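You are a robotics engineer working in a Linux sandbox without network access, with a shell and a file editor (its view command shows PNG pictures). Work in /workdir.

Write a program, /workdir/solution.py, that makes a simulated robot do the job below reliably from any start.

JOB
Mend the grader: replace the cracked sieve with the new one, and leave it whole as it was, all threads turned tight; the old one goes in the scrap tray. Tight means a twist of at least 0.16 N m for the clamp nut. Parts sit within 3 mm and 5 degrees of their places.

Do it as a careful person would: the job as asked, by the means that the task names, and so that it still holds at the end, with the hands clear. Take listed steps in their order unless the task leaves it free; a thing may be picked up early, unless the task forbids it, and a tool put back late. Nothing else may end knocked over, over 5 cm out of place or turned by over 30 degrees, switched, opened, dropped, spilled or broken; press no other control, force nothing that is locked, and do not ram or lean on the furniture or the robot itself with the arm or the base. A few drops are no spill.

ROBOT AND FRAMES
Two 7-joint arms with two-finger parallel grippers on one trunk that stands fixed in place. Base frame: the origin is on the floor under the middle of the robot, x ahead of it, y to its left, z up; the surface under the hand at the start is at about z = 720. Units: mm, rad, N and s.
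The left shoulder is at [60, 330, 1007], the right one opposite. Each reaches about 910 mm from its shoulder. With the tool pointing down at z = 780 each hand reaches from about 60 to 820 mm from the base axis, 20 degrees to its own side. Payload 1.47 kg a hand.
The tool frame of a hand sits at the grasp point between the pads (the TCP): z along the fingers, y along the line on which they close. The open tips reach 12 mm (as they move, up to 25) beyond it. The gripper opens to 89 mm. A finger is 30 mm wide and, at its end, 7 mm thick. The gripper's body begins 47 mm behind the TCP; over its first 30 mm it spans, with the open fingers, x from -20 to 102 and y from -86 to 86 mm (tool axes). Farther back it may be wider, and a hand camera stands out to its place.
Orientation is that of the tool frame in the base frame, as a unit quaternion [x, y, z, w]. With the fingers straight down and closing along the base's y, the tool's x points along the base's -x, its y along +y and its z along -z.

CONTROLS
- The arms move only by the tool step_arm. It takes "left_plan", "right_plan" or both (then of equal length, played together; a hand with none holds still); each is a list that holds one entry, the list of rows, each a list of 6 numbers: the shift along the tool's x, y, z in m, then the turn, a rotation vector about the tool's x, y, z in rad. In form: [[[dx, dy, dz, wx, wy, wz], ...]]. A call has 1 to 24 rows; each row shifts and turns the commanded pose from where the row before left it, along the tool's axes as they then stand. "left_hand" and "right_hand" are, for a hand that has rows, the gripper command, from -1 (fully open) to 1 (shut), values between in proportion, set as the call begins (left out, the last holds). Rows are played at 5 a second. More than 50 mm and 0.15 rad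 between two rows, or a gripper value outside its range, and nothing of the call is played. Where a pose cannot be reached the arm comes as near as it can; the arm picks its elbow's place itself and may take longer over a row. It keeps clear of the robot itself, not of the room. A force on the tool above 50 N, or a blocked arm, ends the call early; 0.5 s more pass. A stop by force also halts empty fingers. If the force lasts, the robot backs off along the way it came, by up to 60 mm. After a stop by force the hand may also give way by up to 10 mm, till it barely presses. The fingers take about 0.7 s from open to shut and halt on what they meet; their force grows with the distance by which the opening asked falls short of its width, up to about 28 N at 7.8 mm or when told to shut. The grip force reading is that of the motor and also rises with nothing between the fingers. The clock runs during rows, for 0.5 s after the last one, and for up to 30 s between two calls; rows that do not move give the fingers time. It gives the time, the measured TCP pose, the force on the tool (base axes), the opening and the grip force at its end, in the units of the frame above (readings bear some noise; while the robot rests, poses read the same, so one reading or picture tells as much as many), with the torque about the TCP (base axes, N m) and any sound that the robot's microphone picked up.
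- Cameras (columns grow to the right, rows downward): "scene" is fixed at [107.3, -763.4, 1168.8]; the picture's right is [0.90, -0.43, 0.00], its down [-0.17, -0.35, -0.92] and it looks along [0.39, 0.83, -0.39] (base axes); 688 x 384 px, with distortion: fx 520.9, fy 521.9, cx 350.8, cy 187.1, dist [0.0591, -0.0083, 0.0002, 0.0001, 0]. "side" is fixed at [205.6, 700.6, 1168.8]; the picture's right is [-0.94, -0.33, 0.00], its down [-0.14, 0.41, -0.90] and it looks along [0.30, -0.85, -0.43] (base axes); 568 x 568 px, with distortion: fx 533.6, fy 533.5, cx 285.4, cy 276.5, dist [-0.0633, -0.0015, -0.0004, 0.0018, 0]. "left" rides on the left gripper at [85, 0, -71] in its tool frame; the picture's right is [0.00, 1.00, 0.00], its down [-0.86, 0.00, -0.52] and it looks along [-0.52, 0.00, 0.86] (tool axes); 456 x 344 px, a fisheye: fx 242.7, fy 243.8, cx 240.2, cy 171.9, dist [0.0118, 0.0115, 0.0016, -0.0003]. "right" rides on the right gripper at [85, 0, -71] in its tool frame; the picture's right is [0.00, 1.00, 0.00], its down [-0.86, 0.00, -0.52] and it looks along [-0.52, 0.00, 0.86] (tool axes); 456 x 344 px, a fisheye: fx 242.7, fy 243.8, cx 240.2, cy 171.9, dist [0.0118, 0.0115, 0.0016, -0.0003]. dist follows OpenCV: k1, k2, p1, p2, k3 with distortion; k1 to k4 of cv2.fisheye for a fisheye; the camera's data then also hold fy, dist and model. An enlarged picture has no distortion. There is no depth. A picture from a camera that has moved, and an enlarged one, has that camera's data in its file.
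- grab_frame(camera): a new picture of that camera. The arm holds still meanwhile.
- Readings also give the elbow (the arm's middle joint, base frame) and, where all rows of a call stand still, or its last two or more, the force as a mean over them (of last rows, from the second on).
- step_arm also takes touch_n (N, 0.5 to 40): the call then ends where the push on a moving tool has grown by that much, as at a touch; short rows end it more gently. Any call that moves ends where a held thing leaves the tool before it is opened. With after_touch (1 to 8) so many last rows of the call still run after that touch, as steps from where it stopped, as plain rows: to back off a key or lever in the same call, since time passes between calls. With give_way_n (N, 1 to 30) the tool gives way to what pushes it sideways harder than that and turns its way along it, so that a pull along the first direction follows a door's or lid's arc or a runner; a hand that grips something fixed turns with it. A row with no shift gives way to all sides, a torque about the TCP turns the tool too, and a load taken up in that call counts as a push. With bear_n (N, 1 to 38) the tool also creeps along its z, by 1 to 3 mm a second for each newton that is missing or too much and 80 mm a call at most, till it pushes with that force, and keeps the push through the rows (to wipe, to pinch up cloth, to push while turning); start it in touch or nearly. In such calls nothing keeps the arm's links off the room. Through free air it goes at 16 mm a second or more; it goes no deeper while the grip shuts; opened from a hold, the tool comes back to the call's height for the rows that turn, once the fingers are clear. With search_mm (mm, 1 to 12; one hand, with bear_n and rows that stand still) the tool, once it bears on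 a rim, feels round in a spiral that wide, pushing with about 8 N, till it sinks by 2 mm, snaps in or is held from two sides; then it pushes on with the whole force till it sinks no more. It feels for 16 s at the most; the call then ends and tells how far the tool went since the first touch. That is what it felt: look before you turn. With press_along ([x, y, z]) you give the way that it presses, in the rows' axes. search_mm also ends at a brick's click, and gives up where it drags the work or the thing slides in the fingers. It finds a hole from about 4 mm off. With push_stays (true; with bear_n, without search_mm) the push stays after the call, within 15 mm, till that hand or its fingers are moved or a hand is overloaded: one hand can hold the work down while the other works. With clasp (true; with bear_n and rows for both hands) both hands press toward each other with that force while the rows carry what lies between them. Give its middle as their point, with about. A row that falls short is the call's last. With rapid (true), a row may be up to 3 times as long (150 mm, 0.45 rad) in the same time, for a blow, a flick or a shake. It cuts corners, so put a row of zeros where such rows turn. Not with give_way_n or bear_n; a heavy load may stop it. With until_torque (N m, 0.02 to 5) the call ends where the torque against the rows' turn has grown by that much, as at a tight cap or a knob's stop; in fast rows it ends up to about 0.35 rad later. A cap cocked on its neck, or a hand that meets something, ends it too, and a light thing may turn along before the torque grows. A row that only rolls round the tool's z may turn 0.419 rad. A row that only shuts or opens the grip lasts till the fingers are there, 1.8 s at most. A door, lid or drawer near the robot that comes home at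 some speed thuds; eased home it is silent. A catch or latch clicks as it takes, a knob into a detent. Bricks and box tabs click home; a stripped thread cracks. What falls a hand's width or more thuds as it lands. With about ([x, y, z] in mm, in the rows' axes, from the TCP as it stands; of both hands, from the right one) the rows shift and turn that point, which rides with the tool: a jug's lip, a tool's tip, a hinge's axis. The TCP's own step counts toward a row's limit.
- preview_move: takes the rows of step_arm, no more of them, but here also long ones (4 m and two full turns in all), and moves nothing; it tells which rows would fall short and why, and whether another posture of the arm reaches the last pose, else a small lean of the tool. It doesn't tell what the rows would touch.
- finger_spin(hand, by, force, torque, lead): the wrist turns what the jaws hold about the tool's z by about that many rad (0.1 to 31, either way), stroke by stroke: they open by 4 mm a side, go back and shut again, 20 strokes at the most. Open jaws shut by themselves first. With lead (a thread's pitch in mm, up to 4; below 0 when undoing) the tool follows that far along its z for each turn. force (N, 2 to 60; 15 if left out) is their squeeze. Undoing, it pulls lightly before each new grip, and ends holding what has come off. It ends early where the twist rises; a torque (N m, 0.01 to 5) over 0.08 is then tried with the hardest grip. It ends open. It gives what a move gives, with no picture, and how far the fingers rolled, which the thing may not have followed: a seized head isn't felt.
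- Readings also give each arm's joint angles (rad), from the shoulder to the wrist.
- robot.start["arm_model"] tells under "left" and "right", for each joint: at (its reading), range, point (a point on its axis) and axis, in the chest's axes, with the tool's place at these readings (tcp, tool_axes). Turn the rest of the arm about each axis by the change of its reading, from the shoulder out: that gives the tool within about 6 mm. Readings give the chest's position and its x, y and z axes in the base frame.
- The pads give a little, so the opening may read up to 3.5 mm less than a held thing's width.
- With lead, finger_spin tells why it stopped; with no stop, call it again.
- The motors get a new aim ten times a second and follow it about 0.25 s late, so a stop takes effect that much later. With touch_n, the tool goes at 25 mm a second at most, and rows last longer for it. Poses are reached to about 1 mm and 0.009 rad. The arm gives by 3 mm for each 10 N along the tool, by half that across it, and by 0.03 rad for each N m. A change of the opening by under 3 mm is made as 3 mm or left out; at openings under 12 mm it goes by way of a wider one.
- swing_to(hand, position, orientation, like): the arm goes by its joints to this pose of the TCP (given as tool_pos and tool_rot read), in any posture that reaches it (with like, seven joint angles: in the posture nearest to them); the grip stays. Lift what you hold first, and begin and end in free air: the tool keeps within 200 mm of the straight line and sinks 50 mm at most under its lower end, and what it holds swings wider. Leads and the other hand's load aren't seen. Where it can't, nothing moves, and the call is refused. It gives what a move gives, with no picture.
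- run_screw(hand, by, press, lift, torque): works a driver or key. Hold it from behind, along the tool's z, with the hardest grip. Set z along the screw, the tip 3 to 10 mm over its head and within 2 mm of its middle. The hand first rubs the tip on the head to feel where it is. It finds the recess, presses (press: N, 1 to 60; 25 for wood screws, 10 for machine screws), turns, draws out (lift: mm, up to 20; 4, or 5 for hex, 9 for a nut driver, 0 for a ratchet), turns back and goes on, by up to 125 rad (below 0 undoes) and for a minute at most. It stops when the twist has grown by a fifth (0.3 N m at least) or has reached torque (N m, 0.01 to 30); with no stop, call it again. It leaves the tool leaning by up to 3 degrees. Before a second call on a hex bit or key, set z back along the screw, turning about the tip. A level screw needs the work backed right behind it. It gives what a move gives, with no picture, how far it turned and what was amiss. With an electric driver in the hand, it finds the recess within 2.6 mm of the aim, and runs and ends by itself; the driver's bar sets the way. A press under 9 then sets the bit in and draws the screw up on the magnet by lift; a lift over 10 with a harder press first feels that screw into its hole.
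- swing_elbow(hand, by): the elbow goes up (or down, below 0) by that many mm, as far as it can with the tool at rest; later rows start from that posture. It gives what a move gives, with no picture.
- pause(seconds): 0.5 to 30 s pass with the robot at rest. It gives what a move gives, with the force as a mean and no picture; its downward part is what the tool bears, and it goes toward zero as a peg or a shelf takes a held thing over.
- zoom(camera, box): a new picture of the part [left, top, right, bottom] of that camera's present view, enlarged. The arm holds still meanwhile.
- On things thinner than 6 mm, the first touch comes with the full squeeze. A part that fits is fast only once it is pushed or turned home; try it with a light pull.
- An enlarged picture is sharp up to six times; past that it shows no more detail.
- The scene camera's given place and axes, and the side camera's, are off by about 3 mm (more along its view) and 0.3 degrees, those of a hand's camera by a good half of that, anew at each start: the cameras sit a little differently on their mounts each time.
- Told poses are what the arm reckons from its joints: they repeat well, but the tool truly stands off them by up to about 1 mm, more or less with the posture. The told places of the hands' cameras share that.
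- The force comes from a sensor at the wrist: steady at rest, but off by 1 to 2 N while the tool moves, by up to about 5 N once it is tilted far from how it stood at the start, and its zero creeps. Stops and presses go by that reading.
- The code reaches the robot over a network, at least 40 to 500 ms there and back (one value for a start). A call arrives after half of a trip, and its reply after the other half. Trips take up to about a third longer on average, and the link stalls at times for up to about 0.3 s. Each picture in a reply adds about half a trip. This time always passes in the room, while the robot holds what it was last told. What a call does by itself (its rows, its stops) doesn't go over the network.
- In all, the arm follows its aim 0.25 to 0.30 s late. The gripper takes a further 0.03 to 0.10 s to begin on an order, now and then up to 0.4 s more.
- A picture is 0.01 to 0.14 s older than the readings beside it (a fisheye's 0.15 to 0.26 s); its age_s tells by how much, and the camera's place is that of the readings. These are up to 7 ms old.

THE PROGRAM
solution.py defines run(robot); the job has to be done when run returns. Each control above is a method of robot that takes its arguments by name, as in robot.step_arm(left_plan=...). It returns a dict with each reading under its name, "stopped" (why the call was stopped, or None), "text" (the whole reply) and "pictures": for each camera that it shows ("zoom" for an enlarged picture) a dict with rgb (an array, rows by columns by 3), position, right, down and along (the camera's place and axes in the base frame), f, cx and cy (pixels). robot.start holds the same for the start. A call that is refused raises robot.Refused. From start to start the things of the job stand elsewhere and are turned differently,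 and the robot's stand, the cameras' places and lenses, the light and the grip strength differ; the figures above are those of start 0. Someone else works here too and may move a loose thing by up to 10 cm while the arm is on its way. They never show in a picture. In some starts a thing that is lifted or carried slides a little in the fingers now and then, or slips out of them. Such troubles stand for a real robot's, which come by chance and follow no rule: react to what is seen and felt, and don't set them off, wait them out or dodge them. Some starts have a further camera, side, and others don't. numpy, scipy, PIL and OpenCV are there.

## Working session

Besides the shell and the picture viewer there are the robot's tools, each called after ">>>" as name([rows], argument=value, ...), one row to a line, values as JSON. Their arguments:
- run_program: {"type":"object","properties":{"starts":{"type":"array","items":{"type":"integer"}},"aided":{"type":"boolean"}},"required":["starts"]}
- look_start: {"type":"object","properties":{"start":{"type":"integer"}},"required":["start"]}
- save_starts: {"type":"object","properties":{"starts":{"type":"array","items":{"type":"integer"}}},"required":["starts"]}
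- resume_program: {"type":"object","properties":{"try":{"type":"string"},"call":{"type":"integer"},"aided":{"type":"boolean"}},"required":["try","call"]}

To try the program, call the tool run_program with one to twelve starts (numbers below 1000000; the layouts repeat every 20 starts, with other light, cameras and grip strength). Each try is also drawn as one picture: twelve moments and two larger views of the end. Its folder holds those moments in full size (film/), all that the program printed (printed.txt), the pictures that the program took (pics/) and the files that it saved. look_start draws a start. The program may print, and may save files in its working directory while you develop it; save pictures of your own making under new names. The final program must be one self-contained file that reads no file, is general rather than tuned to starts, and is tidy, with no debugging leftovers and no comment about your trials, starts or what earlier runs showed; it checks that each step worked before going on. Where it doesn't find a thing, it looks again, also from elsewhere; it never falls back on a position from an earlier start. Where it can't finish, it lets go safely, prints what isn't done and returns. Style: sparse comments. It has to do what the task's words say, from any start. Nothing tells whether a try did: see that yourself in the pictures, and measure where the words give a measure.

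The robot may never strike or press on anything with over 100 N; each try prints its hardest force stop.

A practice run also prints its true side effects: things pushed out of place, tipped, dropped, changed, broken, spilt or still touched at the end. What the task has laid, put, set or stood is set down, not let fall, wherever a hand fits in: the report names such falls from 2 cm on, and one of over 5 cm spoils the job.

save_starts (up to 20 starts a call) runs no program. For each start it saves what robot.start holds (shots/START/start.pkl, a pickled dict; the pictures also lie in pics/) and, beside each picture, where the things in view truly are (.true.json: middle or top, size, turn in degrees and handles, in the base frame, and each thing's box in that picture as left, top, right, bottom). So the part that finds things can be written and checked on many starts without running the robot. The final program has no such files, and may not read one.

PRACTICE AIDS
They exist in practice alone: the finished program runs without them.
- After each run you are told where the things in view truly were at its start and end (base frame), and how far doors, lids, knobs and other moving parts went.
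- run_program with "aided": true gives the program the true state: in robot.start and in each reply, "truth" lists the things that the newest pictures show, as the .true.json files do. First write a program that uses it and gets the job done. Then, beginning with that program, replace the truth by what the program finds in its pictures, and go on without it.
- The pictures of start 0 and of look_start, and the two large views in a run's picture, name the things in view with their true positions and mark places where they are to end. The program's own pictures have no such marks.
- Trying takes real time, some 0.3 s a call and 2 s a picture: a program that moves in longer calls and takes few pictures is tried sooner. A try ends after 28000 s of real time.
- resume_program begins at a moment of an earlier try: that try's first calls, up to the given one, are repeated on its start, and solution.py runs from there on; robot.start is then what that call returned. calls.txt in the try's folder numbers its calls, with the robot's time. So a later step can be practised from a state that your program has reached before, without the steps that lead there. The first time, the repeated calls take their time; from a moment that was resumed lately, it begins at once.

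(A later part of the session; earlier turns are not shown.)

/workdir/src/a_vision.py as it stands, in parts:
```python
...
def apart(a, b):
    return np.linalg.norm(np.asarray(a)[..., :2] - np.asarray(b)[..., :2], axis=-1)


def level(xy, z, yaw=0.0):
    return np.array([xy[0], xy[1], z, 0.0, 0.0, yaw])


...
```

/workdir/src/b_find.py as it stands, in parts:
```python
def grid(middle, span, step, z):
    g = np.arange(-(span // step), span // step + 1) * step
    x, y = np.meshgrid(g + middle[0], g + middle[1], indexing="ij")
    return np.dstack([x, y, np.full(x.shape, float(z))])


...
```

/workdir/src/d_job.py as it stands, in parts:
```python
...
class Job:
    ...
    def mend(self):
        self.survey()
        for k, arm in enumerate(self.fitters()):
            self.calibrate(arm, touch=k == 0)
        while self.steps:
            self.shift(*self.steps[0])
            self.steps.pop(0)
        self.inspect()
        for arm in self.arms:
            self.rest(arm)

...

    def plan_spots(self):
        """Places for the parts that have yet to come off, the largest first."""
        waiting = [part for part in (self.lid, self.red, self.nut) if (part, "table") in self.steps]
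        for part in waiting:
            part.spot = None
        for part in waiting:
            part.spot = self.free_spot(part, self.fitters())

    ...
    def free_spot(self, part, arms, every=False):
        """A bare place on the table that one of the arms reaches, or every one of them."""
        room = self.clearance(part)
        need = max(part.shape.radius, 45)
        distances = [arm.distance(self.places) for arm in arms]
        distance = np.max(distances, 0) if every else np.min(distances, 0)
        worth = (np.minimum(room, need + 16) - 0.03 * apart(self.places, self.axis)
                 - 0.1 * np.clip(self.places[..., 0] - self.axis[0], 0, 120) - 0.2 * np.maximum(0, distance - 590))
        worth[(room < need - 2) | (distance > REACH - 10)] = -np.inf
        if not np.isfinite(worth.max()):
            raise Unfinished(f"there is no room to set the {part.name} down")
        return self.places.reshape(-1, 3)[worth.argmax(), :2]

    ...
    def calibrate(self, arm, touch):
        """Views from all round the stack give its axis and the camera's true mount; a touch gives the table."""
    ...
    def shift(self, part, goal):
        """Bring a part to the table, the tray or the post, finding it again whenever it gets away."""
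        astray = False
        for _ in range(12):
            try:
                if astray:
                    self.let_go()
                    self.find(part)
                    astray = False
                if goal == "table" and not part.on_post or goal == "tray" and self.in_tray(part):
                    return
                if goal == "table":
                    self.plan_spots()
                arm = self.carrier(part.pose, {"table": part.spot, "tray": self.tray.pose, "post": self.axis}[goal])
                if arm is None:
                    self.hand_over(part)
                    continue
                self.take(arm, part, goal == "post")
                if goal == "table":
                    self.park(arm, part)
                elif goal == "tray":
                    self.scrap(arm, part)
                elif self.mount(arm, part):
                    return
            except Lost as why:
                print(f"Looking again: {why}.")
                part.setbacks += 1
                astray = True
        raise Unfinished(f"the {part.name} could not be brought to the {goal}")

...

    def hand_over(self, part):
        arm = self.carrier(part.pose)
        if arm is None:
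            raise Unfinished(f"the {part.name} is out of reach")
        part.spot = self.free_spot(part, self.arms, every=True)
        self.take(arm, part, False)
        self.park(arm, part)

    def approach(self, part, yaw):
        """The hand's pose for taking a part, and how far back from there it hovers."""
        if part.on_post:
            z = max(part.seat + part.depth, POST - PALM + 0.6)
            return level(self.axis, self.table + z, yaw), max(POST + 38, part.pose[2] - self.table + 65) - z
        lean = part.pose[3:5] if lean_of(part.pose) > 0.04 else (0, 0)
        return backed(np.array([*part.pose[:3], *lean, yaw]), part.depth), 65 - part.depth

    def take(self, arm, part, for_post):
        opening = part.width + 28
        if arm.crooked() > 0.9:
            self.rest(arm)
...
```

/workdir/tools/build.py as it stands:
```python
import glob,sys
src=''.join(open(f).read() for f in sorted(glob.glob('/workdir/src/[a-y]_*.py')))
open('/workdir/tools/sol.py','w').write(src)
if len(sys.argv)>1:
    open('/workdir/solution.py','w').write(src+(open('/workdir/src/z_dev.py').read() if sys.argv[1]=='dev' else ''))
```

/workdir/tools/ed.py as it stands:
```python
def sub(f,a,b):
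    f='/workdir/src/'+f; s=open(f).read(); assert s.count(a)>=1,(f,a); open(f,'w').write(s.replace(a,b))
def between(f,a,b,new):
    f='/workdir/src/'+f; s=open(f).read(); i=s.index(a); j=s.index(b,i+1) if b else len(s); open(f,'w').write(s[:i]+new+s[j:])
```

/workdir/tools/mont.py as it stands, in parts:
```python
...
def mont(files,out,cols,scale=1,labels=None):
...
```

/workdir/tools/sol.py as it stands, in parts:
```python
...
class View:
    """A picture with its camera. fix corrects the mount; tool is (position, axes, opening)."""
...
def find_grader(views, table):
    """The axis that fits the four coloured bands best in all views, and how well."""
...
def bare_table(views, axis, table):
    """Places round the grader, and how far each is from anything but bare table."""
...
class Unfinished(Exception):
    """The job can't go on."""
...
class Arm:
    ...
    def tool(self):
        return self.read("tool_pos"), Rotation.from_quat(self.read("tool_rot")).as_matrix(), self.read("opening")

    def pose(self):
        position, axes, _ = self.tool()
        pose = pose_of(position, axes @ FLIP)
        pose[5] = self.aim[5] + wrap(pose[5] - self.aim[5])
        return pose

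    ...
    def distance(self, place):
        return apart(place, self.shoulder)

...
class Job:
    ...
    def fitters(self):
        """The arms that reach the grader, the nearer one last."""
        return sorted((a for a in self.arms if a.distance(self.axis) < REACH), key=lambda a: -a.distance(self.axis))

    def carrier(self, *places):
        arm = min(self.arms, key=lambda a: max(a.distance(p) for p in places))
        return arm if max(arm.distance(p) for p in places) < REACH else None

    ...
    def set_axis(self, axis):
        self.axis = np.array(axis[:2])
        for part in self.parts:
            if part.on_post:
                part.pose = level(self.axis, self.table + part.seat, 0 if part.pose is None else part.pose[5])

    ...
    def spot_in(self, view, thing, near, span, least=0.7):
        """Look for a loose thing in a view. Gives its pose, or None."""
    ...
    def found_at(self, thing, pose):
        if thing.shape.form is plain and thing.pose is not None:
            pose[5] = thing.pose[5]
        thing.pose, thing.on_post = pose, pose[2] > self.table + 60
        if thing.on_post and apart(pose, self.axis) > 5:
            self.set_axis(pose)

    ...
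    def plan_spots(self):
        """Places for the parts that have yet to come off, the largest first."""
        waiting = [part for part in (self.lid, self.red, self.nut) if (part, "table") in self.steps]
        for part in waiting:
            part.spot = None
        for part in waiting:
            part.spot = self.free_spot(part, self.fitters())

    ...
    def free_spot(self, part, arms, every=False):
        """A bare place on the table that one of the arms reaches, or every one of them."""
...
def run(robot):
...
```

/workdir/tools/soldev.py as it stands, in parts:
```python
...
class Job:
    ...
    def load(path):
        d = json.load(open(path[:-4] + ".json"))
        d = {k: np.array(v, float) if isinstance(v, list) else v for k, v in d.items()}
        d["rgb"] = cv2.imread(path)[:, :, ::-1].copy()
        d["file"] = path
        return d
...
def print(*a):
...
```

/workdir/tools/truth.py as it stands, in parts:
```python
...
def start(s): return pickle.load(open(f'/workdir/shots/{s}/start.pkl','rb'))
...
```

View /workdir/runs/041_start3177/film.png

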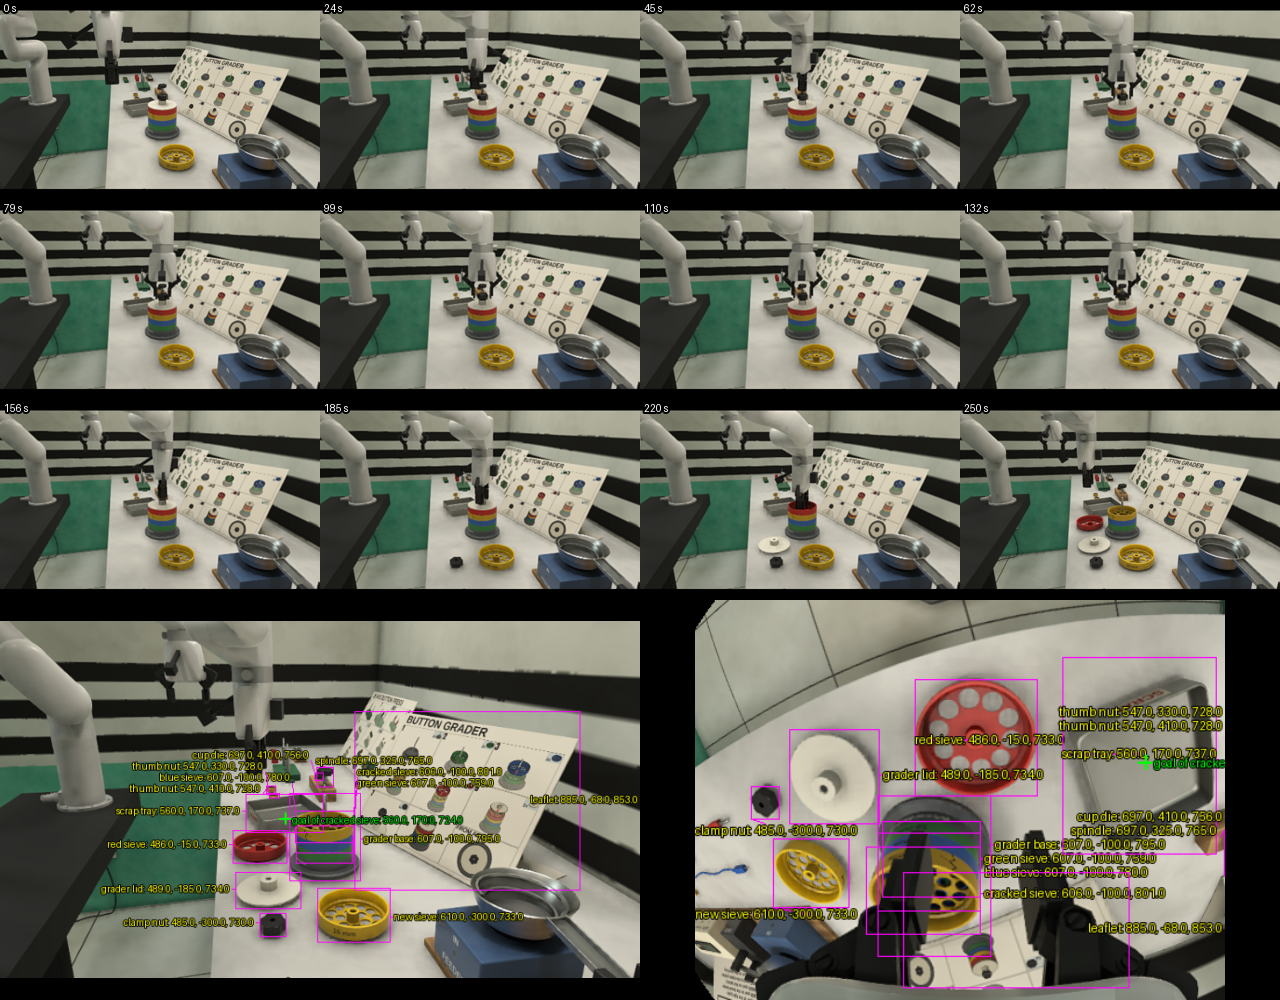

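```bash
cd /workdir; cat runs/041_start3177/printed.txt; tail -8 runs/041_start3177/calls.txt | cut -c1-200; cat runs/041_start3177/pics/005_left.json; cat tools/mont.py; sed -n 300,328p src/d_job.py; cat src/z_dev.py
```

```text
Stopped: there is no room to set the cracked sieve down.
Not done: cracked sieve to the tray, new sieve to the post, red sieve to the post, lid to the post, clamp nut to the post
124 236.9 s zoom
125 238.4 s step_arm
126 240.6 s step_arm
127 243.8 s step_arm
128 245.0 s step_arm
129 246.7 s step_arm
130 246.9 s zoom
131 249.4 s step_arm
{"position": [409.9, 72.1, 1081.1], "right": [0.0004, 1.0, 0.0006], "down": [0.8569, -0.0005, 0.5155], "along": [0.5155, 0.0003, -0.8569], "f": 242.7, "cx": 240.2, "cy": 171.9, "fy": 243.8, "dist": [0.0118, 0.0115, 0.0016, -0.0003], "model": "fisheye", "age_s": 0.162}import sys, cv2, numpy as np
def mont(files,out,cols,scale=1,labels=None):
    ims=[cv2.imread(f) if isinstance(f,str) else f for f in files]
    if scale!=1: ims=[cv2.resize(i,None,fx=scale,fy=scale,interpolation=cv2.INTER_AREA if scale<1 else cv2.INTER_CUBIC) for i in ims]
    h=max(i.shape[0] for i in ims); w=max(i.shape[1] for i in ims)
    rows=(len(ims)+cols-1)//cols
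    M=np.zeros((rows*h,cols*w,3),np.uint8)
    for k,i in enumerate(ims):
        r,c=divmod(k,cols); M[r*h:r*h+i.shape[0],c*w:c*w+i.shape[1]]=i
        lab=labels[k] if labels else (files[k] if isinstance(files[k],str) else str(k))
        cv2.putText(M,lab[-30:],(c*w+3,r*h+14),0,0.45,(0,0,255),1)
    cv2.imwrite(out,M)
if __name__=='__main__':
    mont(sys.argv[4:],sys.argv[1],int(sys.argv[2]),float(sys.argv[3]))
            self.set_axis(self.axis)
            fix, poses, share = self.fit_stack(views, 0.1)
            self.set_axis(poses[0])
        arm.fix = fix

    def fit_stack(self, views, rise):
        nut = [(NUT, self.nut.pose)]
        return fit_mount(views, [(BASE, level(self.axis, self.table), 0.05, self.column()),
                                 (LID, self.lid.pose, 0.5, nut), (NUT, self.nut.pose, 0.05, ())], rise)

    def sight(self, arm, part):
        """Measure a part at rest under the hand. Gives how far it is from where it was believed to be."""
        before = part.pose.copy()
        points = part.around(12)
        view = arm.look(np.vstack([points, self.base_points()]) if part.on_post else points)
        if part.on_post:
            if not self.sight_post(view):
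                self.find_axis([self.overview(self.axis)] + self.fixed_views())
                return np.inf
            guesses = [level(self.axis, z, before[5]) for z in self.levels(part)]
        else:
            guesses = [level(seek(view, part.shape, before, 14, before[2])[0], before[2], before[5]), before]
        if part is self.nut:
            pose, share = fit_nut(view, guesses, [3, 3, 0.1, 0, 0, 0.2])
        else:
            pose, share = best_of(best_fit(view, part.shape, guess, [3, 3, 1, 0.02, 0.02, 0]) for guess in guesses)
        if share < 0.45:
            raise Lost(f"the {part.name} is not where it was")
        if part.shape.holes:


# ================================================================ practice harness
import json, pickle, traceback, os, sys, time
np.set_printoptions(precision=2, suppress=True, linewidth=200)
REPLAY = None


def _pack(reply):
    out = {k: v for k, v in reply.items() if k != "pictures"}
    out["pictures"] = list(reply.get("pictures", {}))
    return out


def load_log(folder):
    import glob
    log = json.load(open(folder + "/log.json"))
    files = sorted(glob.glob(folder + "/pics/*.png"), key=lambda f: int(os.path.basename(f).split("_")[0]))
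    first = [f for f in files if os.path.basename(f).startswith("000_")]
    files = files[len(first):]

    def load(path):
        d = json.load(open(path[:-4] + ".json"))
        d = {k: np.array(v, float) if isinstance(v, list) else v for k, v in d.items()}
        d["rgb"] = cv2.imread(path)[:, :, ::-1].copy()
        d["file"] = path
        return d
    for k, (name, kw, reply) in enumerate(log):
        reply["pictures"] = {c: load(f"{folder}/pics/000_{c}.png" if k == 0 else files.pop(0)) for c in reply["pictures"]}
    return log


class Spy:
    def __init__(self, robot, replay=None):
        self.robot, self.Refused, self.log, self.n, self.t = robot, robot.Refused, [], 0, 0
        self.queue = []
        self.start = robot.start
        if not replay and int(round(self.start["left_tool_pos"][0] * 10)) % 2:
            self.start = {**self.start, "pictures": {k: v for k, v in self.start["pictures"].items() if k != "side"}}
        if replay:
            log = load_log(replay[0])
            self.start, self.queue = log[0][2], log[1:replay[1] + 1]
        self.log.append(("start", {}, _pack(self.start)))

    def __getattr__(self, name):
        def call(**kw):
            self.n += 1
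            if self.queue:
                was, _, reply = self.queue.pop(0)
                assert was == name, (self.n, was, name)
            else:
                reply = getattr(self.robot, name)(**kw)
            self.log.append((name, kw, _pack(reply)))
            self.t = reply.get("t", self.t)
            if name == "step_arm":
                h = "left" if "left_plan" in kw else "right"
                extra = [l for l in reply["text"].split("\n") if not l.startswith(("left_", "right_", "chest", "t:", "left joints allow", "stops so far", "right joints allow")) and "changed by as much" not in l]
                opts = {k: v for k, v in kw.items() if "plan" not in k}
                if VERBOSE or extra:
                    print(f"   #{self.n} t{self.t} {h[0]} {len(kw[h + '_plan'][0])}r {opts} p{reply[h + '_tool_pos']} F{reply[h + '_wrist_force']} T{reply[h + '_wrist_torque'][2]} o{reply[h + '_opening']} j{reply[h + '_joint angles'][6]} {'STOP' if reply['stopped'] else ''} {extra or ''}")
            elif name == "swing_to":
                print(f"   #{self.n} swing {kw['hand']} {reply[kw['hand'] + '_joint angles']}")
            elif False:
                print(f"   #{self.n} truth", [(t["name"].replace(" sieve", "").replace("grader ", ""), *[int(c) for c in t["centre"][:2]], int(t["foot_top_z"][0]), int(t["yaw"]), t["tilt"]) for t in reply["truth"] if "centre" in t and t["name"] in ("new sieve", "cracked sieve", "red sieve", "grader lid", "clamp nut", "grader base", "scrap tray")])
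            return reply
        return call


VERBOSE = True
_depth = []
_print = print
_out = []


def print(*a):
    line = " ".join(str(x) for x in a)
    if REPLAY:
        return _print(line)
    with open("log.txt", "a") as f:
        f.write(line + "\n")
    if not line.startswith((" ", "==")):
        _print(line)


_names = {id(v): k for k, v in list(globals().items()) if isinstance(v, Shape)}
_p = lambda p: f"[{p[0]:.2f} {p[1]:.2f} {p[2]:.2f} | {np.degrees(p[3]):.1f} {np.degrees(p[4]):.1f} {np.degrees(p[5]):.1f}]"


def _watch(name, text):
    inner = globals()[name]

    def outer(*a, **k):
        _depth.append(0)
        r = inner(*a, **k)
        _depth.pop()
        if not _depth:
            print(f" #{SPY.n} {name}", text(a, r))
        return r
    globals()[name] = outer


_watch("best_fit", lambda a, r: f"{_names[id(a[1])]} {_p(a[2])} -> {_p(r[0])} share {r[1]:.2f}")
_watch("fit", lambda a, r: f"{_names[id(a[1])]} {_p(a[2])} -> {_p(r[0])} share {r[1]:.2f}")
_watch("fit_nut", lambda a, r: f"NUT {_p(a[1][0])} -> {_p(r[0])} share {r[1]:.2f}")
_watch("fit_fallen", lambda a, r: f"{_names[id(a[1])]} {_p(a[2])} -> {_p(r[0])} share {r[1]:.2f}")
_watch("seek", lambda a, r: f"{_names[id(a[1])]} span {a[3]} -> {_p(r[0])} score {r[1]:.2f}")
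_watch("hole_yaw", lambda a, r: f"{np.degrees(r[0]):.1f} match {r[1]:.2f}")
_watch("find_grader", lambda a, r: f"{r[0]} {r[1]:.2f}")
_watch("fit_mount", lambda a, r: f"fix {r[0][:3]} {r[0][3:] * 1000} {[_p(p) for p in r[1]]} share {r[2]:.2f}")
for _n in ("calibrate", "take", "park", "scrap", "mount", "seat", "unscrew", "lifts_off", "screw_on", "tighten", "find", "hand_over", "let_go", "inspect"):
    def _wrap(inner, n=_n):
        def outer(self, *a, **k):
            print(f"== #{SPY.n} t{SPY.t} {n}", [getattr(x, "name", x) for x in a if not isinstance(x, list)])
            return inner(self, *a, **k)
        return outer
    setattr(Job, _n, _wrap(getattr(Job, _n)))
_run = run


def run(robot):
    global SPY
    SPY = Spy(robot, REPLAY)
    try:
        _run(SPY)
    except Exception:
        print(traceback.format_exc())
    finally:
        if getattr(robot, "offline", False) is not True:
            with open("log.json", "w") as f:
                json.dump(SPY.log, f, default=lambda o: np.asarray(o).tolist())
```

```bash
cd /workdir; python tools/build.py; ls shots | head -80 | tr '\n' ' '; python - <<'E'
import pickle,glob,numpy as np
for f in sorted(glob.glob('/workdir/shots/*/start.pkl'),key=lambda f:int(f.split('/')[-2]))[:45]:
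    s=pickle.load(open(f,'rb'))
    sh=[np.array(s["chest position"]) + np.array(s["arm_model"][n]["point"][0]) @ np.array(s["chest axes"]) for n in ('left','right')]
    print(f.split('/')[-2],np.round(sh[0]),np.round(sh[1]))
E
sed -n 1,120p src/a_vision.py
```

```text
0 1 10 11 12 13 14 15 16 17 18 19 2 3 4 5 6 7 8 9 0 [  60.  330. 1007.] [  60. -330. 1007.]
1 [  60.  330. 1007.] [  60. -330. 1007.]
2 [  60.  330. 1007.] [  60. -330. 1007.]
3 [  60.  330. 1007.] [  60. -330. 1007.]
4 [  60.  330. 1007.] [  60. -330. 1007.]
5 [  60.  330. 1007.] [  60. -330. 1007.]
6 [  60.  330. 1007.] [  60. -330. 1007.]
7 [  60.  330. 1007.] [  60. -330. 1007.]
8 [  60.  330. 1007.] [  60. -330. 1007.]
9 [  60.  330. 1007.] [  60. -330. 1007.]
10 [  60.  330. 1007.] [  60. -330. 1007.]
11 [  60.  330. 1007.] [  60. -330. 1007.]
12 [  60.  330. 1007.] [  60. -330. 1007.]
13 [  60.  330. 1007.] [  60. -330. 1007.]
14 [  60.  330. 1007.] [  60. -330. 1007.]
15 [  60.  330. 1007.] [  60. -330. 1007.]
16 [  60.  330. 1007.] [  60. -330. 1007.]
17 [  60.  330. 1007.] [  60. -330. 1007.]
18 [  60.  330. 1007.] [  60. -330. 1007.]
19 [  60.  330. 1007.] [  60. -330. 1007.]
"""Replace the cracked sieve of the button grader.

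Units are mm and rad in the base frame. The pose of a part is
[x, y, z of the middle of its foot, lean about x, lean about y, yaw].
"""
from contextlib import suppress

import cv2
import numpy as np
from scipy.optimize import least_squares
from scipy.spatial.transform import Rotation

UP = np.array([0.0, 0.0, 1.0])
CELL = 3.0


def rot(vector):
    return cv2.Rodrigues(np.array(vector, float))[0]


def rotvec(matrix):
    return Rotation.from_matrix(matrix).as_rotvec()


def wrap(angle, period=2 * np.pi):
    return (angle + period / 2) % period - period / 2


def unit(v):
    return v / np.linalg.norm(v, axis=-1, keepdims=True)


def apart(a, b):
    return np.linalg.norm(np.asarray(a)[..., :2] - np.asarray(b)[..., :2], axis=-1)


def level(xy, z, yaw=0.0):
    return np.array([xy[0], xy[1], z, 0.0, 0.0, yaw])


def axes_of(pose):
    return rot([pose[3], pose[4], 0]) @ rot(UP * pose[5])


def pose_of(position, axes):
    lean = np.cross(UP, axes[:, 2])
    lean *= np.arctan2(np.linalg.norm(lean), axes[2, 2]) / max(np.linalg.norm(lean), 1e-12)
    flat = rot(-lean) @ axes
    return np.array([*position, lean[0], lean[1], np.arctan2(flat[1, 0], flat[0, 0])])


def lean_of(pose):
    return np.hypot(pose[3], pose[4])


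def ring(radius, z=0.0, n=48, phase=0.0):
    a = phase + np.arange(n) * 2 * np.pi / n
    return np.column_stack([radius * np.cos(a), radius * np.sin(a), np.full(n, float(z))])


def disc(radius, step):
    g = np.arange(-(radius // step), radius // step + 1) * step
    x, y = np.meshgrid(g, g)
    keep = np.hypot(x, y) <= radius
    return np.column_stack([x[keep], y[keep], np.zeros(keep.sum())])


def fingertip(opening):
    """How far the tips reach beyond the TCP."""
    return np.interp(opening, [0, 20, 30, 40, 60, 89], [24.5, 25.5, 25, 24.4, 21.4, 12.7])


# ---------------------------------------------------------------- pictures

def tint(colours, name):
    r, g, b = colours[..., 0], colours[..., 1], colours[..., 2]
    if name == "yellow":
        return np.minimum(r, g) - b
    if name == "red":
        return r - np.maximum(g, b)
    if name == "green":
        return g - np.maximum(r, b)
    if name == "blue":
        return b - np.maximum(r, g)
    if name == "cream":
        return 3 * g - 2 * b
    return -(r + g + b) / 3


class View:
    """A picture with its camera. fix corrects the mount; tool is (position, axes, opening)."""

    def __init__(self, picture, fix=np.zeros(6), tool=None):
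        self.picture, self.tool = picture, tool
        self.rgb = cv2.GaussianBlur(np.asarray(picture["rgb"], np.float32), (0, 0), 0.7)
        self.log = np.log(self.rgb + 10)
        self.eye, self.axes = self.mounted(fix)

    def mounted(self, fix):
        told = np.column_stack([self.picture[k] for k in ("right", "down", "along")])
        return self.picture["position"] + told @ fix[:3], told @ rot(fix[3:])

    def project(self, points, plain=False):
        pic = self.picture
        x, y, z = np.moveaxis((points - self.eye) @ self.axes, -1, 0)
        k = pic.get("dist")
        if pic.get("model") == "fisheye" and not plain:
            r = np.hypot(x, y) + 1e-9
            t = np.arctan2(r, z)
            s = t * np.polyval([k[3], k[2], k[1], k[0], 1], np.minimum(t, 1.5) ** 2) / r
            u, v = x * s, y * s
        else:
            u, v = x / np.maximum(z, 1e-3), y / np.maximum(z, 1e-3)
            if k is not None and not plain:
                q = np.minimum(u * u + v * v, 2)
                s = np.polyval([k[4], k[1], k[0], 1], q)
                u, v = (u * s + 2 * k[2] * u * v + k[3] * (q + 2 * u * u),
                        v * s + 2 * k[3] * u * v + k[2] * (q + 2 * v * v))
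        return np.stack([pic["f"] * u + pic["cx"], pic.get("fy", pic["f"]) * v + pic["cy"]], -1)
```

>>> save_starts(starts=[3177])

```text
shots/3177: start.pkl, pics/000_scene.true.json, pics/000_right.true.json, pics/000_left.true.json, pics/000_side.true.json
```

```bash
cd /workdir; cat > tools/t7.py <<'E'
"""Replay the spot planning offline from a run's survey pictures."""
import sys,json,glob,os,pickle; sys.path.insert(0,'/workdir/tools')
import sol as S, numpy as np, cv2
from scipy.spatial.transform import Rotation
from mont import mont
def pic(path):
    d=json.load(open(path[:-4]+'.json')); d={k:np.array(v,float) if isinstance(v,list) else v for k,v in d.items()}
    d['rgb']=cv2.imread(path)[:,:,::-1].copy(); return d
class R:
    class Refused(Exception): pass
def job_for(run):
    n=int(run.split('start')[-1])
    start=pickle.load(open(f'/workdir/shots/{n%20}/start.pkl','rb'))
    r=R(); r.start=start
    job=S.Job(r)
    def view(path):
        d=pic(path); arm=job.arms[0 if 'left' in path else 1]
        rel=arm.lens.axes.T@arm.lens.tool[1]
        axes=np.column_stack([d[k] for k in ('right','down','along')])@rel
        return S.View(d,tool=(d['position']-axes@arm.mount,axes,88.8))
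    fs=[f for f in sorted(glob.glob(run+'/pics/*.png')) if not os.path.basename(f).startswith('000') and ('left' in f or 'right' in f)][:2]
    views=[view(f) for f in fs]
    for p in job.parts[:4]: p.on_post=True
    axis,score=S.find_grader(views,720); job.set_axis(axis)
    job.places,job.room=S.bare_table(views,job.axis,720)
    for t,vs in ((job.tray,views),(job.new,views[::-1])):
        for v in vs:
            p=job.spot_in(v,t,job.axis,450)
            if p is not None: job.found_at(t,p); break
        else: return None,views
    return job,views
def draw(job,marks):
    im=np.clip(job.room*3+40*(job.room>0),0,200).astype(np.uint8); im=np.dstack([im]*3)
    both=np.max([a.distance(job.places) for a in job.arms],0)<S.REACH-10
    im[both,1]=np.clip(im[both,1]+40,0,255)
    def px(p): 
        i,j=(np.asarray(p)[:2]-job.places[0,0,:2])/S.CELL; return int(j),int(i)
    for p,r,c in marks: cv2.circle(im,px(p),int(r/S.CELL),c,1)
    return im[::-1,::-1][70:250].copy()
if __name__=='__main__':
    job,views=job_for(sys.argv[1])
    print(job.axis,job.tray.pose,job.new.pose)
    print('carrier',job.carrier(job.axis,job.tray.pose),[(a.distance(job.axis),a.distance(job.tray.pose)) for a in job.arms])
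    print('hand-over spot first',job.free_spot(job.old,job.arms,True))
    job.plan_spots()
    print([(p.name,p.spot) for p in job.parts])
    try: print(job.free_spot(job.old,job.arms,True))
    except S.Unfinished as e: print(e)
    im=draw(job,[(job.axis,70,(255,255,0)),(job.tray.pose,90,(255,0,255)),(job.new.pose,56,(0,255,255))]+[(p.spot,p.shape.radius,(0,0,255)) for p in job.parts[:3]])
    mont([views[0].picture['rgb'][:,:,::-1],views[1].picture['rgb'][:,:,::-1],cv2.resize(im,None,fx=2,fy=2)],'/workdir/view/a.png',2)
E
python tools/t7.py runs/041_start3177
```

```text
[606. -98.] [5.58000000e+02 1.72000000e+02 7.20000000e+02 0.00000000e+00
 0.00000000e+00 2.49214412e-01] [ 612. -299.  720.    0.    0.    0.]
carrier None [(np.float64(693.7602381947239), np.float64(522.4271088869718)), (np.float64(593.2716511851886), np.float64(707.096454594421))]
hand-over spot first [486. -14.]
[('clamp nut', array([ 486., -290.])), ('lid', array([ 477., -167.])), ('red sieve', array([486., -14.])), ('cracked sieve', None), ('new sieve', None)]
there is no room to set the cracked sieve down
```

View /workdir/view/a.png

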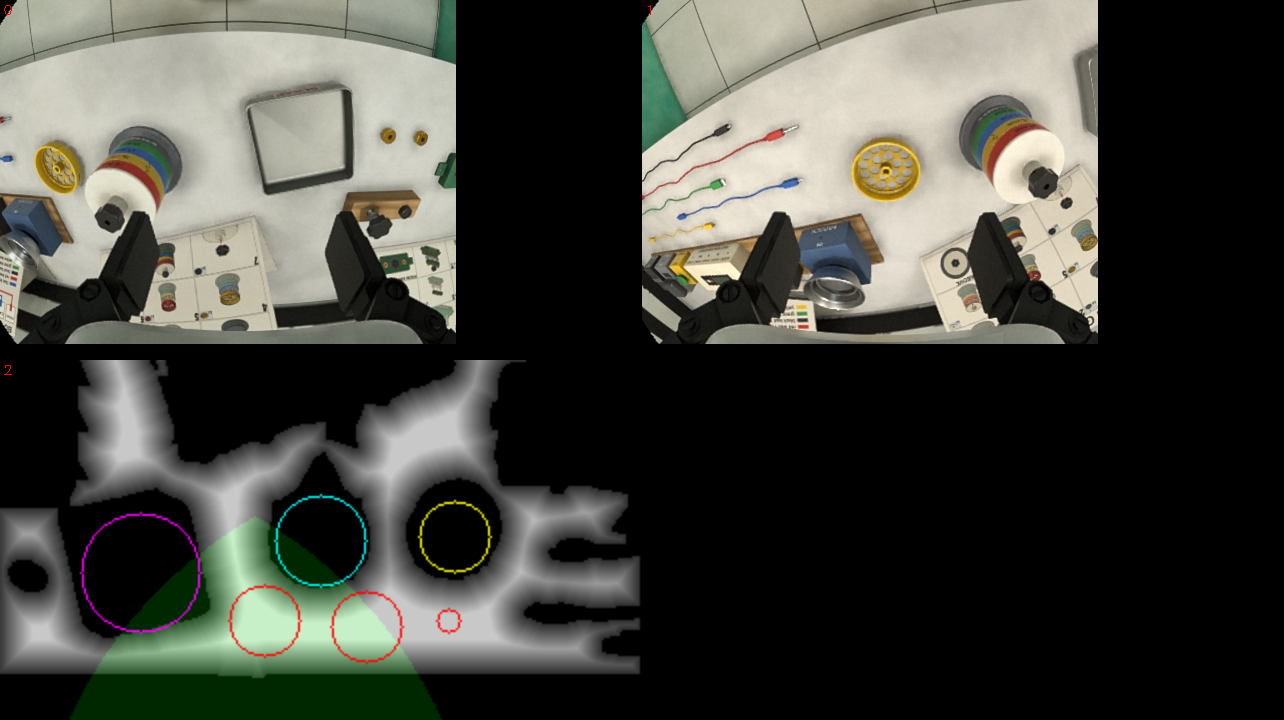

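```bash
cd /workdir; nproc; cat > tools/t8.py <<'E'
import sys,glob,pickle,os; sys.path.insert(0,'/workdir/tools')
from t7 import *
from multiprocessing import Pool
def one(run):
    try: job,views=job_for(run)
    except Exception as e: return run,None
    if job is None: return run,None
    return run,dict(axis=job.axis,tray=job.tray.pose,new=job.new.pose,places=job.places[0,0],room=job.room.astype(np.float32))
if __name__=='__main__':
    runs=sorted(r for r in glob.glob('/workdir/runs/*') if int(os.path.basename(r)[:3])>=18 and os.path.exists(r+'/pics/000_left.png'))
    with Pool(4) as p: out=dict(p.map(one,runs))
    pickle.dump(out,open('/workdir/tools/rooms.pkl','wb'))
    print(len(out),[os.path.basename(k) for k,v in out.items() if v is None])
E
time OMP_NUM_THREADS=1 python tools/t8.py
```

```text
2
114 ['022_start4']
real	3m52.516s
user	6m23.860s
sys	1m0.079s
```

```bash
cd /workdir; cat > tools/t9.py <<'E'
import sys,glob,pickle,os; sys.path.insert(0,'/workdir/tools')
from t7 import *
D=pickle.load(open('/workdir/tools/rooms.pkl','rb'))
start=pickle.load(open('/workdir/shots/0/start.pkl','rb'))
def mk(d):
    r=R(); r.start=start; job=S.Job(r)
    for p in job.parts[:4]: p.on_post=True
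    job.set_axis(d['axis']); job.tray.pose=d['tray'].copy(); job.new.pose=d['new'].copy()
    job.places=S.grid(d['axis'],480,S.CELL,720); job.room=d['room'].astype(float)
    return job
if __name__=='__main__':
    rows=[]
    for run,d in D.items():
        if d is None: continue
        n=int(run.split('start')[-1]); job=mk(d)
        need=(job.carrier(job.axis,job.tray.pose) is None, job.carrier(job.axis,job.new.pose) is None)
        try:
            job.plan_spots(); a='ok'
            try: job.free_spot(job.old,job.arms,True); a+='+ho'
            except S.Unfinished: pass
        except S.Unfinished: a='FAIL'
        job=mk(d)
        try:
            job.old.spot=job.free_spot(job.old,job.arms,True); job.plan_spots(); b='ok'
        except S.Unfinished as e: b='FAIL '+str(e)[28:]
        rows.append((n%20,n,np.round(job.axis),np.round(job.tray.pose[:2]),np.round(job.new.pose[:2]),need,a,b))
    last=None
    for r in sorted(rows,key=lambda r:r[:2]):
        if r[0]!=last: print(); print(r[0],r[2],r[3],r[4],'need',tuple(map(int,r[5])),end=': '); last=r[0]
        print(f'{r[6]}/{r[7]}',end=', ')
E
python tools/t9.py
```

```text
0 [ 505. -102.] [418. 144.] [ 406. -279.] need (0, 0): ok+ho/ok, ok+ho/ok, ok+ho/ok, ok+ho/ok, ok+ho/ok, 
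1 [608.  47.] [704. 239.] [ 506. -109.] need (0, 0): ok+ho/ok, ok/ok, ok/ok, ok+ho/ok, 
2 [ 556. -102.] [592. 114.] [ 538. -282.] need (0, 0): ok+ho/ok, ok+ho/ok, ok+ho/ok, ok+ho/ok, ok+ho/ok, 
3 [504. 100.] [501. 316.] [420. -83.] need (0, 0): ok+ho/ok, ok+ho/ok, ok/ok, ok+ho/ok, ok/ok, ok+ho/ok, 
4 [604.  48.] [586. 279.] [ 559. -117.] need (0, 0): ok+ho/ok, ok+ho/ok, ok/ok, ok/ok, ok/ok, ok/ok, ok/ok, 
5 [ 608. -100.] [614. 161.] [ 590. -283.] need (1, 0): ok+ho/ok, ok+ho/ok, ok+ho/ok, ok+ho/ok, ok+ho/ok, ok+ho/ok, 
6 [556. -52.] [478. 191.] [ 526. -247.] need (0, 0): ok/ok, ok/ok, ok/ok, ok/ok, ok/ok, ok+ho/ok, ok/ok, 
7 [506.   0.] [620. 237.] [ 545. -204.] need (0, 0): ok+ho/ok, ok+ho/ok, ok+ho/ok, ok+ho/ok, ok+ho/ok, ok+ho/ok, ok+ho/ok, ok+ho/ok, 
8 [506.  50.] [536. 290.] [ 515. -142.] need (0, 0): ok+ho/ok, ok+ho/ok, ok+ho/ok, ok+ho/ok, 
9 [608. -54.] [653. 189.] [ 530. -234.] need (0, 0): ok/ok, ok/ok, ok/ok, ok/ok, ok/ok, ok/ok, 
10 [506.  49.] [494. 295.] [ 512. -161.] need (0, 0): ok+ho/ok, ok+ho/ok, ok+ho/ok, ok+ho/ok, 
11 [507.   0.] [561. 234.] [ 438. -186.] need (0, 0): ok+ho/ok, ok+ho/ok, ok+ho/ok, ok/ok, ok+ho/ok, ok+ho/ok, ok+ho/ok, ok+ho/ok, 
12 [ 506. -103.] [464. 110.] [ 515. -316.] need (0, 0): ok+ho/ok, ok+ho/ok, ok+ho/ok, ok+ho/ok, ok+ho/ok, 
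13 [558.   2.] [504. 197.] [ 468. -205.] need (0, 0): ok/ok, ok/ok, ok/ok, ok/ok, ok/ok, ok/ok, 
14 [508. -54.] [577. 129.] [ 487. -261.] need (0, 0): ok+ho/ok, ok+ho/ok, ok+ho/ok, ok+ho/ok, ok+ho/ok, 
15 [ 556. -102.] [538. 141.] [ 508. -297.] need (0, 0): ok/ok, ok/ok, ok+ho/ok, ok/ok, 
16 [504. -54.] [516. 183.] [ 594. -231.] need (0, 0): ok+ho/ok, ok+ho/ok, ok+ho/ok, ok+ho/ok, ok+ho/ok, 
17 [ 606. -100.] [561. 170.] [ 609. -298.] need (1, 0): ok/ok, ok+ho/ok, ok+ho/ok, ok+ho/ok, ok/ok, 
18 [556. -52.] [634. 164.] [ 541. -238.] need (0, 0): ok+ho/ok, ok+ho/ok, ok+ho/ok, ok+ho/ok, ok+ho/ok, ok+ho/ok, 
19 [506. -51.] [425. 132.] [ 440. -228.] need (0, 0): ok/ok, ok/ok, ok/ok, ok/ok, ok/ok, ok/ok, ok/ok, 
```

```bash
cd /workdir; cat tools/ed.py; cat > tools/t10.py <<'E'
import sys; sys.path.insert(0,'/workdir/tools')
from t9 import *
rows=[]
for run,d in D.items():
    if d is None: continue
    n=int(run.split('start')[-1]); res=[]
    for always in (False,True):
        m=-1
        for e in range(0,22,3):
            job=mk(d); job.room=np.maximum(0,job.room-e)
            try:
                if always or job.carrier(job.axis,job.tray.pose) is None: job.old.spot=job.free_spot(job.old,job.arms,True)
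                job.plan_spots(); m=e
                if e==0: spots=[p.spot for p in job.parts[:4]]; far=max(min(a.distance(s) for a in job.fitters()) for s in spots[:3])
            except S.Unfinished: break
        res.append((m,int(far)))
        if not always and n%20 in (5,17): print(n,[None if s is None else s.astype(int).tolist() for s in spots])
    rows.append((n%20,n,res))
last=None
for r in sorted(rows):
    if r[0]!=last: print(); print(r[0],end=': '); last=r[0]
    print(f'{r[2][0][0]}({r[2][0][1]})/{r[2][1][0]}({r[2][1][1]})',end=' ')
E
python tools/t10.py
```

```text
def sub(f,a,b):
    f='/workdir/src/'+f; s=open(f).read(); assert s.count(a)>=1,(f,a); open(f,'w').write(s.replace(a,b))
def between(f,a,b,new):
    f='/workdir/src/'+f; s=open(f).read(); i=s.index(a); j=s.index(b,i+1) if b else len(s); open(f,'w').write(s[:i]+new+s[j:])
5 [[470, 92], [479, -169], [473, -340], [479, -31]]
17 [[555, -400], [477, -169], [477, -301], [474, -34]]
25 [[465, 93], [477, -174], [471, -345], [477, -33]]
37 [[561, 21], [501, -204], [477, -336], [471, -45]]
25 [[465, 90], [477, -174], [471, -345], [477, -33]]
45 [[466, 89], [475, -169], [469, -340], [475, -31]]
317 [[555, -398], [477, -170], [477, -302], [492, -8]]
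405 [[465, 108], [474, -165], [471, -351], [486, -12]]
1105 [[470, 84], [479, -171], [470, -342], [476, -39]]
2117 [[558, -399], [477, -171], [477, -303], [474, -36]]
3177 [[561, -398], [477, -167], [477, -299], [486, -14]]

0: 21(494)/21(494) 21(495)/21(495) 21(460)/21(579) 21(498)/21(580) 21(500)/21(578) 
1: 21(564)/21(560) 21(559)/21(556) 21(516)/21(562) 21(564)/21(560) 
2: 21(469)/21(399) 21(476)/21(402) 21(477)/21(400) 21(470)/21(399) 21(473)/21(401) 
3: 21(564)/21(564) 21(567)/21(577) 21(575)/21(575) 21(432)/21(572) 21(571)/21(571) 21(576)/21(576) 
4: 15(557)/12(557) 15(557)/12(557) 15(523)/15(467) 18(527)/15(465) 15(516)/15(467) 15(522)/15(465) 15(516)/15(467) 
5: 9(588)/9(588) 9(583)/9(583) 9(585)/9(585) 9(583)/9(583) 12(596)/12(596) 9(582)/9(582) 
6: 21(480)/21(607) 21(478)/21(609) 21(481)/21(611) 21(480)/18(613) 21(480)/18(613) 21(594)/21(604) 21(477)/21(602) 
7: 21(465)/21(418) 21(470)/21(425) 21(445)/21(445) 21(463)/21(443) 21(463)/21(444) 21(469)/21(432) 21(451)/21(451) 21(414)/21(419) 
8: 21(444)/21(379) 21(442)/21(377) 21(444)/21(377) 21(446)/21(384) 
9: 21(523)/21(563) 21(520)/21(465) 21(522)/21(464) 21(514)/21(470) 21(524)/21(476) 21(519)/21(555) 
10: 21(442)/21(379) 21(445)/21(378) 21(444)/21(365) 21(440)/21(374) 
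11: 21(414)/21(541) 21(415)/21(538) 21(415)/21(415) 21(413)/21(413) 21(420)/21(539) 21(412)/21(539) 21(418)/21(542) 21(413)/21(413) 
12: 21(429)/21(423) 21(403)/21(417) 21(424)/21(419) 21(427)/21(427) 21(427)/21(422) 
13: 15(574)/15(574) 15(565)/15(565) 18(567)/15(567) 18(570)/15(570) 18(570)/15(570) 18(572)/15(572) 
14: 21(441)/21(441) 21(439)/21(439) 21(439)/21(439) 21(443)/21(443) 21(442)/21(442) 
15: 18(469)/15(579) 18(572)/15(572) 18(571)/15(571) 18(575)/9(581) 
16: 21(437)/21(437) 21(437)/21(437) 21(438)/21(438) 21(433)/21(433) 21(436)/21(436) 
17: 18(500)/18(500) 18(611)/18(611) 15(499)/15(499) 15(502)/15(502) 18(505)/18(505) 
18: 21(472)/21(472) 21(480)/21(480) 21(478)/21(478) 21(480)/21(480) 21(480)/21(480) 21(476)/21(476) 
19: 21(461)/15(461) 21(460)/15(543) 21(528)/15(537) 21(529)/15(529) 21(461)/15(544) 21(461)/15(461) 21(464)/15(540) 
```

```bash
cd /workdir; cat > tools/e1.py <<'E'
import sys; sys.path.insert(0,'/workdir/tools')
from ed import *
f='d_job.py'
sub(f,'''            self.calibrate(arm, touch=k == 0)
        while self.steps:''','''            self.calibrate(arm, touch=k == 0)
        if not (self.carrier(self.axis, self.tray.pose) and self.carrier(self.axis, self.new.pose)):
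            # A sieve will have to pass from one arm to the other, so a place is kept free for that.
            self.old.spot = self.free_spot(self.old, self.arms, every=True)
        while self.steps:''')
between(f,'    def plan_spots(self):','        need = max(part.shape.radius, 45)','''    def plan_spots(self, moving):
        """Places for this part and those that have yet to come off, the largest first."""
        waiting = [part for part in (self.lid, self.red, self.nut) if part is moving or (part, "table") in self.steps]
        for part in waiting:
            part.spot = None
        for part in waiting:
            part.spot = self.free_spot(part, self.fitters())

    def clearance(self, *ignored):
        """How far each place on the table is from anything but these parts."""
        room = np.minimum(self.room, apart(self.places, self.axis) - 74)
        for other in self.parts + [self.tray]:
            for place in (other.spot, None if other.on_post else other.pose):
                if other not in ignored and place is not None:
                    room = np.minimum(room, apart(self.places, place) - min(other.shape.radius, 90) - 4)
        return room

    def free_spot(self, part, arms, every=False, without=None):
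        """A bare place on the table that one of the arms reaches, or every one of them."""
        room = self.clearance(part, without)
''')
sub(f,'''        """Bring a part to the table, the tray or the post, finding it again whenever it gets away."""''',
'''        """Bring a part to the table, the side, the tray or the post, finding it again whenever it gets away."""''')
between(f,'''                if goal == "table":
                    self.plan_spots()''','            except Lost as why:','''                if goal in ("table", "side"):
                    self.plan_spots(part)
                arm = self.carrier(part.pose, {"tray": self.tray.pose, "post": self.axis}.get(goal, part.spot))
                if arm is None:
                    self.hand_over(part)
                    continue
                self.take(arm, part, goal == "post")
                if goal == "tray":
                    self.scrap(arm, part)
                elif goal != "post":
                    return self.park(arm, part)
                elif self.mount(arm, part):
                    return
''')
between(f,'    def hand_over(self, part):','    def approach(','''    def hand_over(self, part):
        """Set a part down where both arms reach it, after moving aside what takes up that room."""
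        arm = self.carrier(part.pose)
        if arm is None:
            raise Unfinished(f"the {part.name} is out of reach")
        for other in [part] + [p for p in self.parts[:3] if not p.on_post]:
            with suppress(Unfinished):
                part.spot = self.free_spot(part, self.arms, every=True, without=other)
                if other is not part:
                    self.plan_spots(other)
                break
        else:
            raise Unfinished(f"there is no room to hand the {part.name} over")
        if other is not part:
            self.shift(other, "side")
        self.take(arm, part, False)
        self.park(arm, part)

''')
E
python tools/e1.py && python tools/build.py && cat > tools/t11.py <<'E'
import sys; sys.path.insert(0,'/workdir/tools')
from t9 import *
# plan-only walk through the whole job, with and without the kept place
for keep in (True,False):
  for run,d in D.items():
    if d is None: continue
    n=int(run.split('start')[-1]); job=mk(d); log=[]
    def take(arm,part,fp): 
        assert arm.distance(part.pose)<S.REACH; part.on_post=False
    def park(arm,part):
        assert arm.distance(part.spot)<S.REACH
        part.pose=S.level(part.spot+np.random.uniform(-1.5,1.5,2),720); log.append(f'{part.name.split()[0]}>{part.spot.astype(int)}'); part.spot=None
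    def scrap(arm,part): part.pose=S.level(job.tray.pose,724); part.spot=None
    def mount(arm,part): part.on_post=True; job.set_axis(job.axis); part.spot=None; return True
    job.take,job.park,job.scrap,job.mount=take,park,scrap,mount
    job.survey=job.inspect=lambda:None; job.calibrate=lambda *a,**k:None; job.rest=lambda a:None
    try:
        if keep: job.mend()
        else:
            while job.steps: job.shift(*job.steps[0]); job.steps.pop(0)
    except S.Unfinished as e: log.append('FAIL '+str(e))
    if len(log)!=3: print(keep,n,*log)
E
python tools/t11.py
```

```text
True 5 clamp>[470  92] lid>[ 479 -169] red>[ 473 -340] cracked>[479 -31]
True 17 clamp>[ 555 -400] lid>[ 477 -169] red>[ 477 -304] cracked>[474 -34]
True 25 clamp>[465  93] lid>[ 477 -174] red>[ 471 -345] cracked>[477 -33]
True 37 clamp>[561  21] lid>[ 501 -204] red>[ 477 -333] cracked>[471 -45]
True 25 clamp>[465  90] lid>[ 477 -174] red>[ 471 -345] cracked>[477 -33]
True 45 clamp>[466  89] lid>[ 475 -169] red>[ 469 -340] cracked>[475 -31]
True 317 clamp>[ 555 -398] lid>[ 477 -170] red>[ 477 -302] cracked>[492  -8]
True 405 clamp>[465 108] lid>[ 474 -165] red>[ 471 -351] cracked>[486 -12]
True 1105 clamp>[470  84] lid>[ 479 -171] red>[ 470 -342] cracked>[476 -39]
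True 2117 clamp>[ 558 -399] lid>[ 477 -171] red>[ 477 -306] cracked>[474 -36]
True 3177 clamp>[ 561 -398] lid>[ 477 -167] red>[ 477 -299] cracked>[486 -14]
False 5 clamp>[470  92] lid>[ 479 -169] red>[479 -31] cracked>[464 173]
False 17 clamp>[ 489 -283] lid>[ 474 -163] red>[477 -28] lid>[ 714 -205] cracked>[ 474 -163]
False 25 clamp>[465  93] lid>[ 477 -174] red>[477 -33] cracked>[462 177]
False 37 clamp>[ 486 -288] lid>[ 474 -165] red>[474 -30] cracked>[624  30]
False 25 clamp>[465  90] lid>[ 477 -174] red>[477 -33] cracked>[462 177]
False 45 clamp>[ 466 -298] lid>[ 475 -169] red>[475 -31] cracked>[466  92]
False 317 clamp>[ 486 -293] lid>[ 477 -170] red>[492  -8] cracked>[624  31]
False 405 clamp>[ 465 -300] lid>[ 474 -165] red>[486 -12] cracked>[465 108]
False 1105 clamp>[ 467 -300] lid>[ 476 -165] red>[476 -33] cracked>[470  90]
False 2117 clamp>[ 489 -285] lid>[ 474 -165] red>[486 -12] cracked>[618  27]
False 3177 clamp>[ 486 -290] lid>[ 477 -167] red>[486 -14] lid>[ 714 -203] cracked>[ 477 -167]
```

```bash
cd /workdir; python tools/build.py dev; sed -i 's/        if not (self.carrier(self.axis, self.tray.pose) and self.carrier(self.axis, self.new.pose)):/        if False:/; s/^        if not replay and int(round.*/        if False:/' solution.py; grep -n "if False" solution.py
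```

```text
691:        if False:
1390:        if False:
1415:            elif False:
```

>>> run_program(starts=[3177])

```text
start 3177: the program ran to its end; ended at 724 s after 359 calls; force stops 0; side effects: none; picture: runs/043_start3177/film.png
truly, at the start (base frame, mm): green sieve middle [607.0, -100.0, 759.0], turned -90.0 degrees; blue sieve middle [607.0, -100.0, 780.0], turned -90.0 degrees; new sieve middle [610.0, -300.0, 733.0], turned -29.0 degrees; red sieve middle [607.0, -100.0, 822.0], turned -90.0 degrees; grader lid middle [607.0, -100.0, 844.0], turned -90.0 degrees; clamp nut middle [607.0, -100.0, 869.0], turned -90.0 degrees; cracked sieve middle [607.0, -100.0, 801.0], turned -90.0 degrees; scrap tray top [560.0, 170.0, 724.0], turned -77.0 degrees; red plug middle [494.0, -446.0, 726.0], turned 0.0 degrees; blue plug middle [588.0, -474.0, 726.0], turned 0.0 degrees; black plug middle [447.0, -556.0, 726.0], turned 0.0 degrees; grader base middle [607.0, -100.0, 795.0], turned -90.0 degrees; scrap tray middle [560.0, 170.0, 737.0], turned -77.0 degrees
truly, at the end (base frame, mm): green sieve middle [607.0, -100.0, 759.0], turned -90.0 degrees; blue sieve middle [607.0, -100.0, 780.0], turned -90.0 degrees; new sieve middle [607.0, -100.0, 801.0], turned -96.0 degrees; red sieve middle [607.0, -100.0, 822.0], turned -90.0 degrees; grader lid middle [606.0, -100.0, 844.0], turned -90.0 degrees; clamp nut middle [607.0, -100.0, 868.0], turned 45.0 degrees; cracked sieve middle [562.0, 170.0, 737.0], turned -52.0 degrees; scrap tray top [560.0, 170.0, 724.0], turned -77.0 degrees; red plug middle [494.0, -446.0, 726.0], turned 0.0 degrees; black plug middle [447.0, -556.0, 726.0], turned 0.0 degrees; thumb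 nut middle [547.0, 410.0, 728.0], turned -90.0 degrees; thumb nut middle [547.0, 330.0, 728.0], turned -90.0 degrees; blue plug middle [588.0, -474.0, 726.0], turned 0.0 degrees; green plug middle [541.0, -647.0, 726.0], turned 0.0 degrees; spindle middle [697.0, 325.0, 765.0], turned -90.0 degrees; cup die middle [697.0, 410.0, 756.0], turned -90.0 degrees
Looking again: the cracked sieve is not where it was.
The grader is mended.
```

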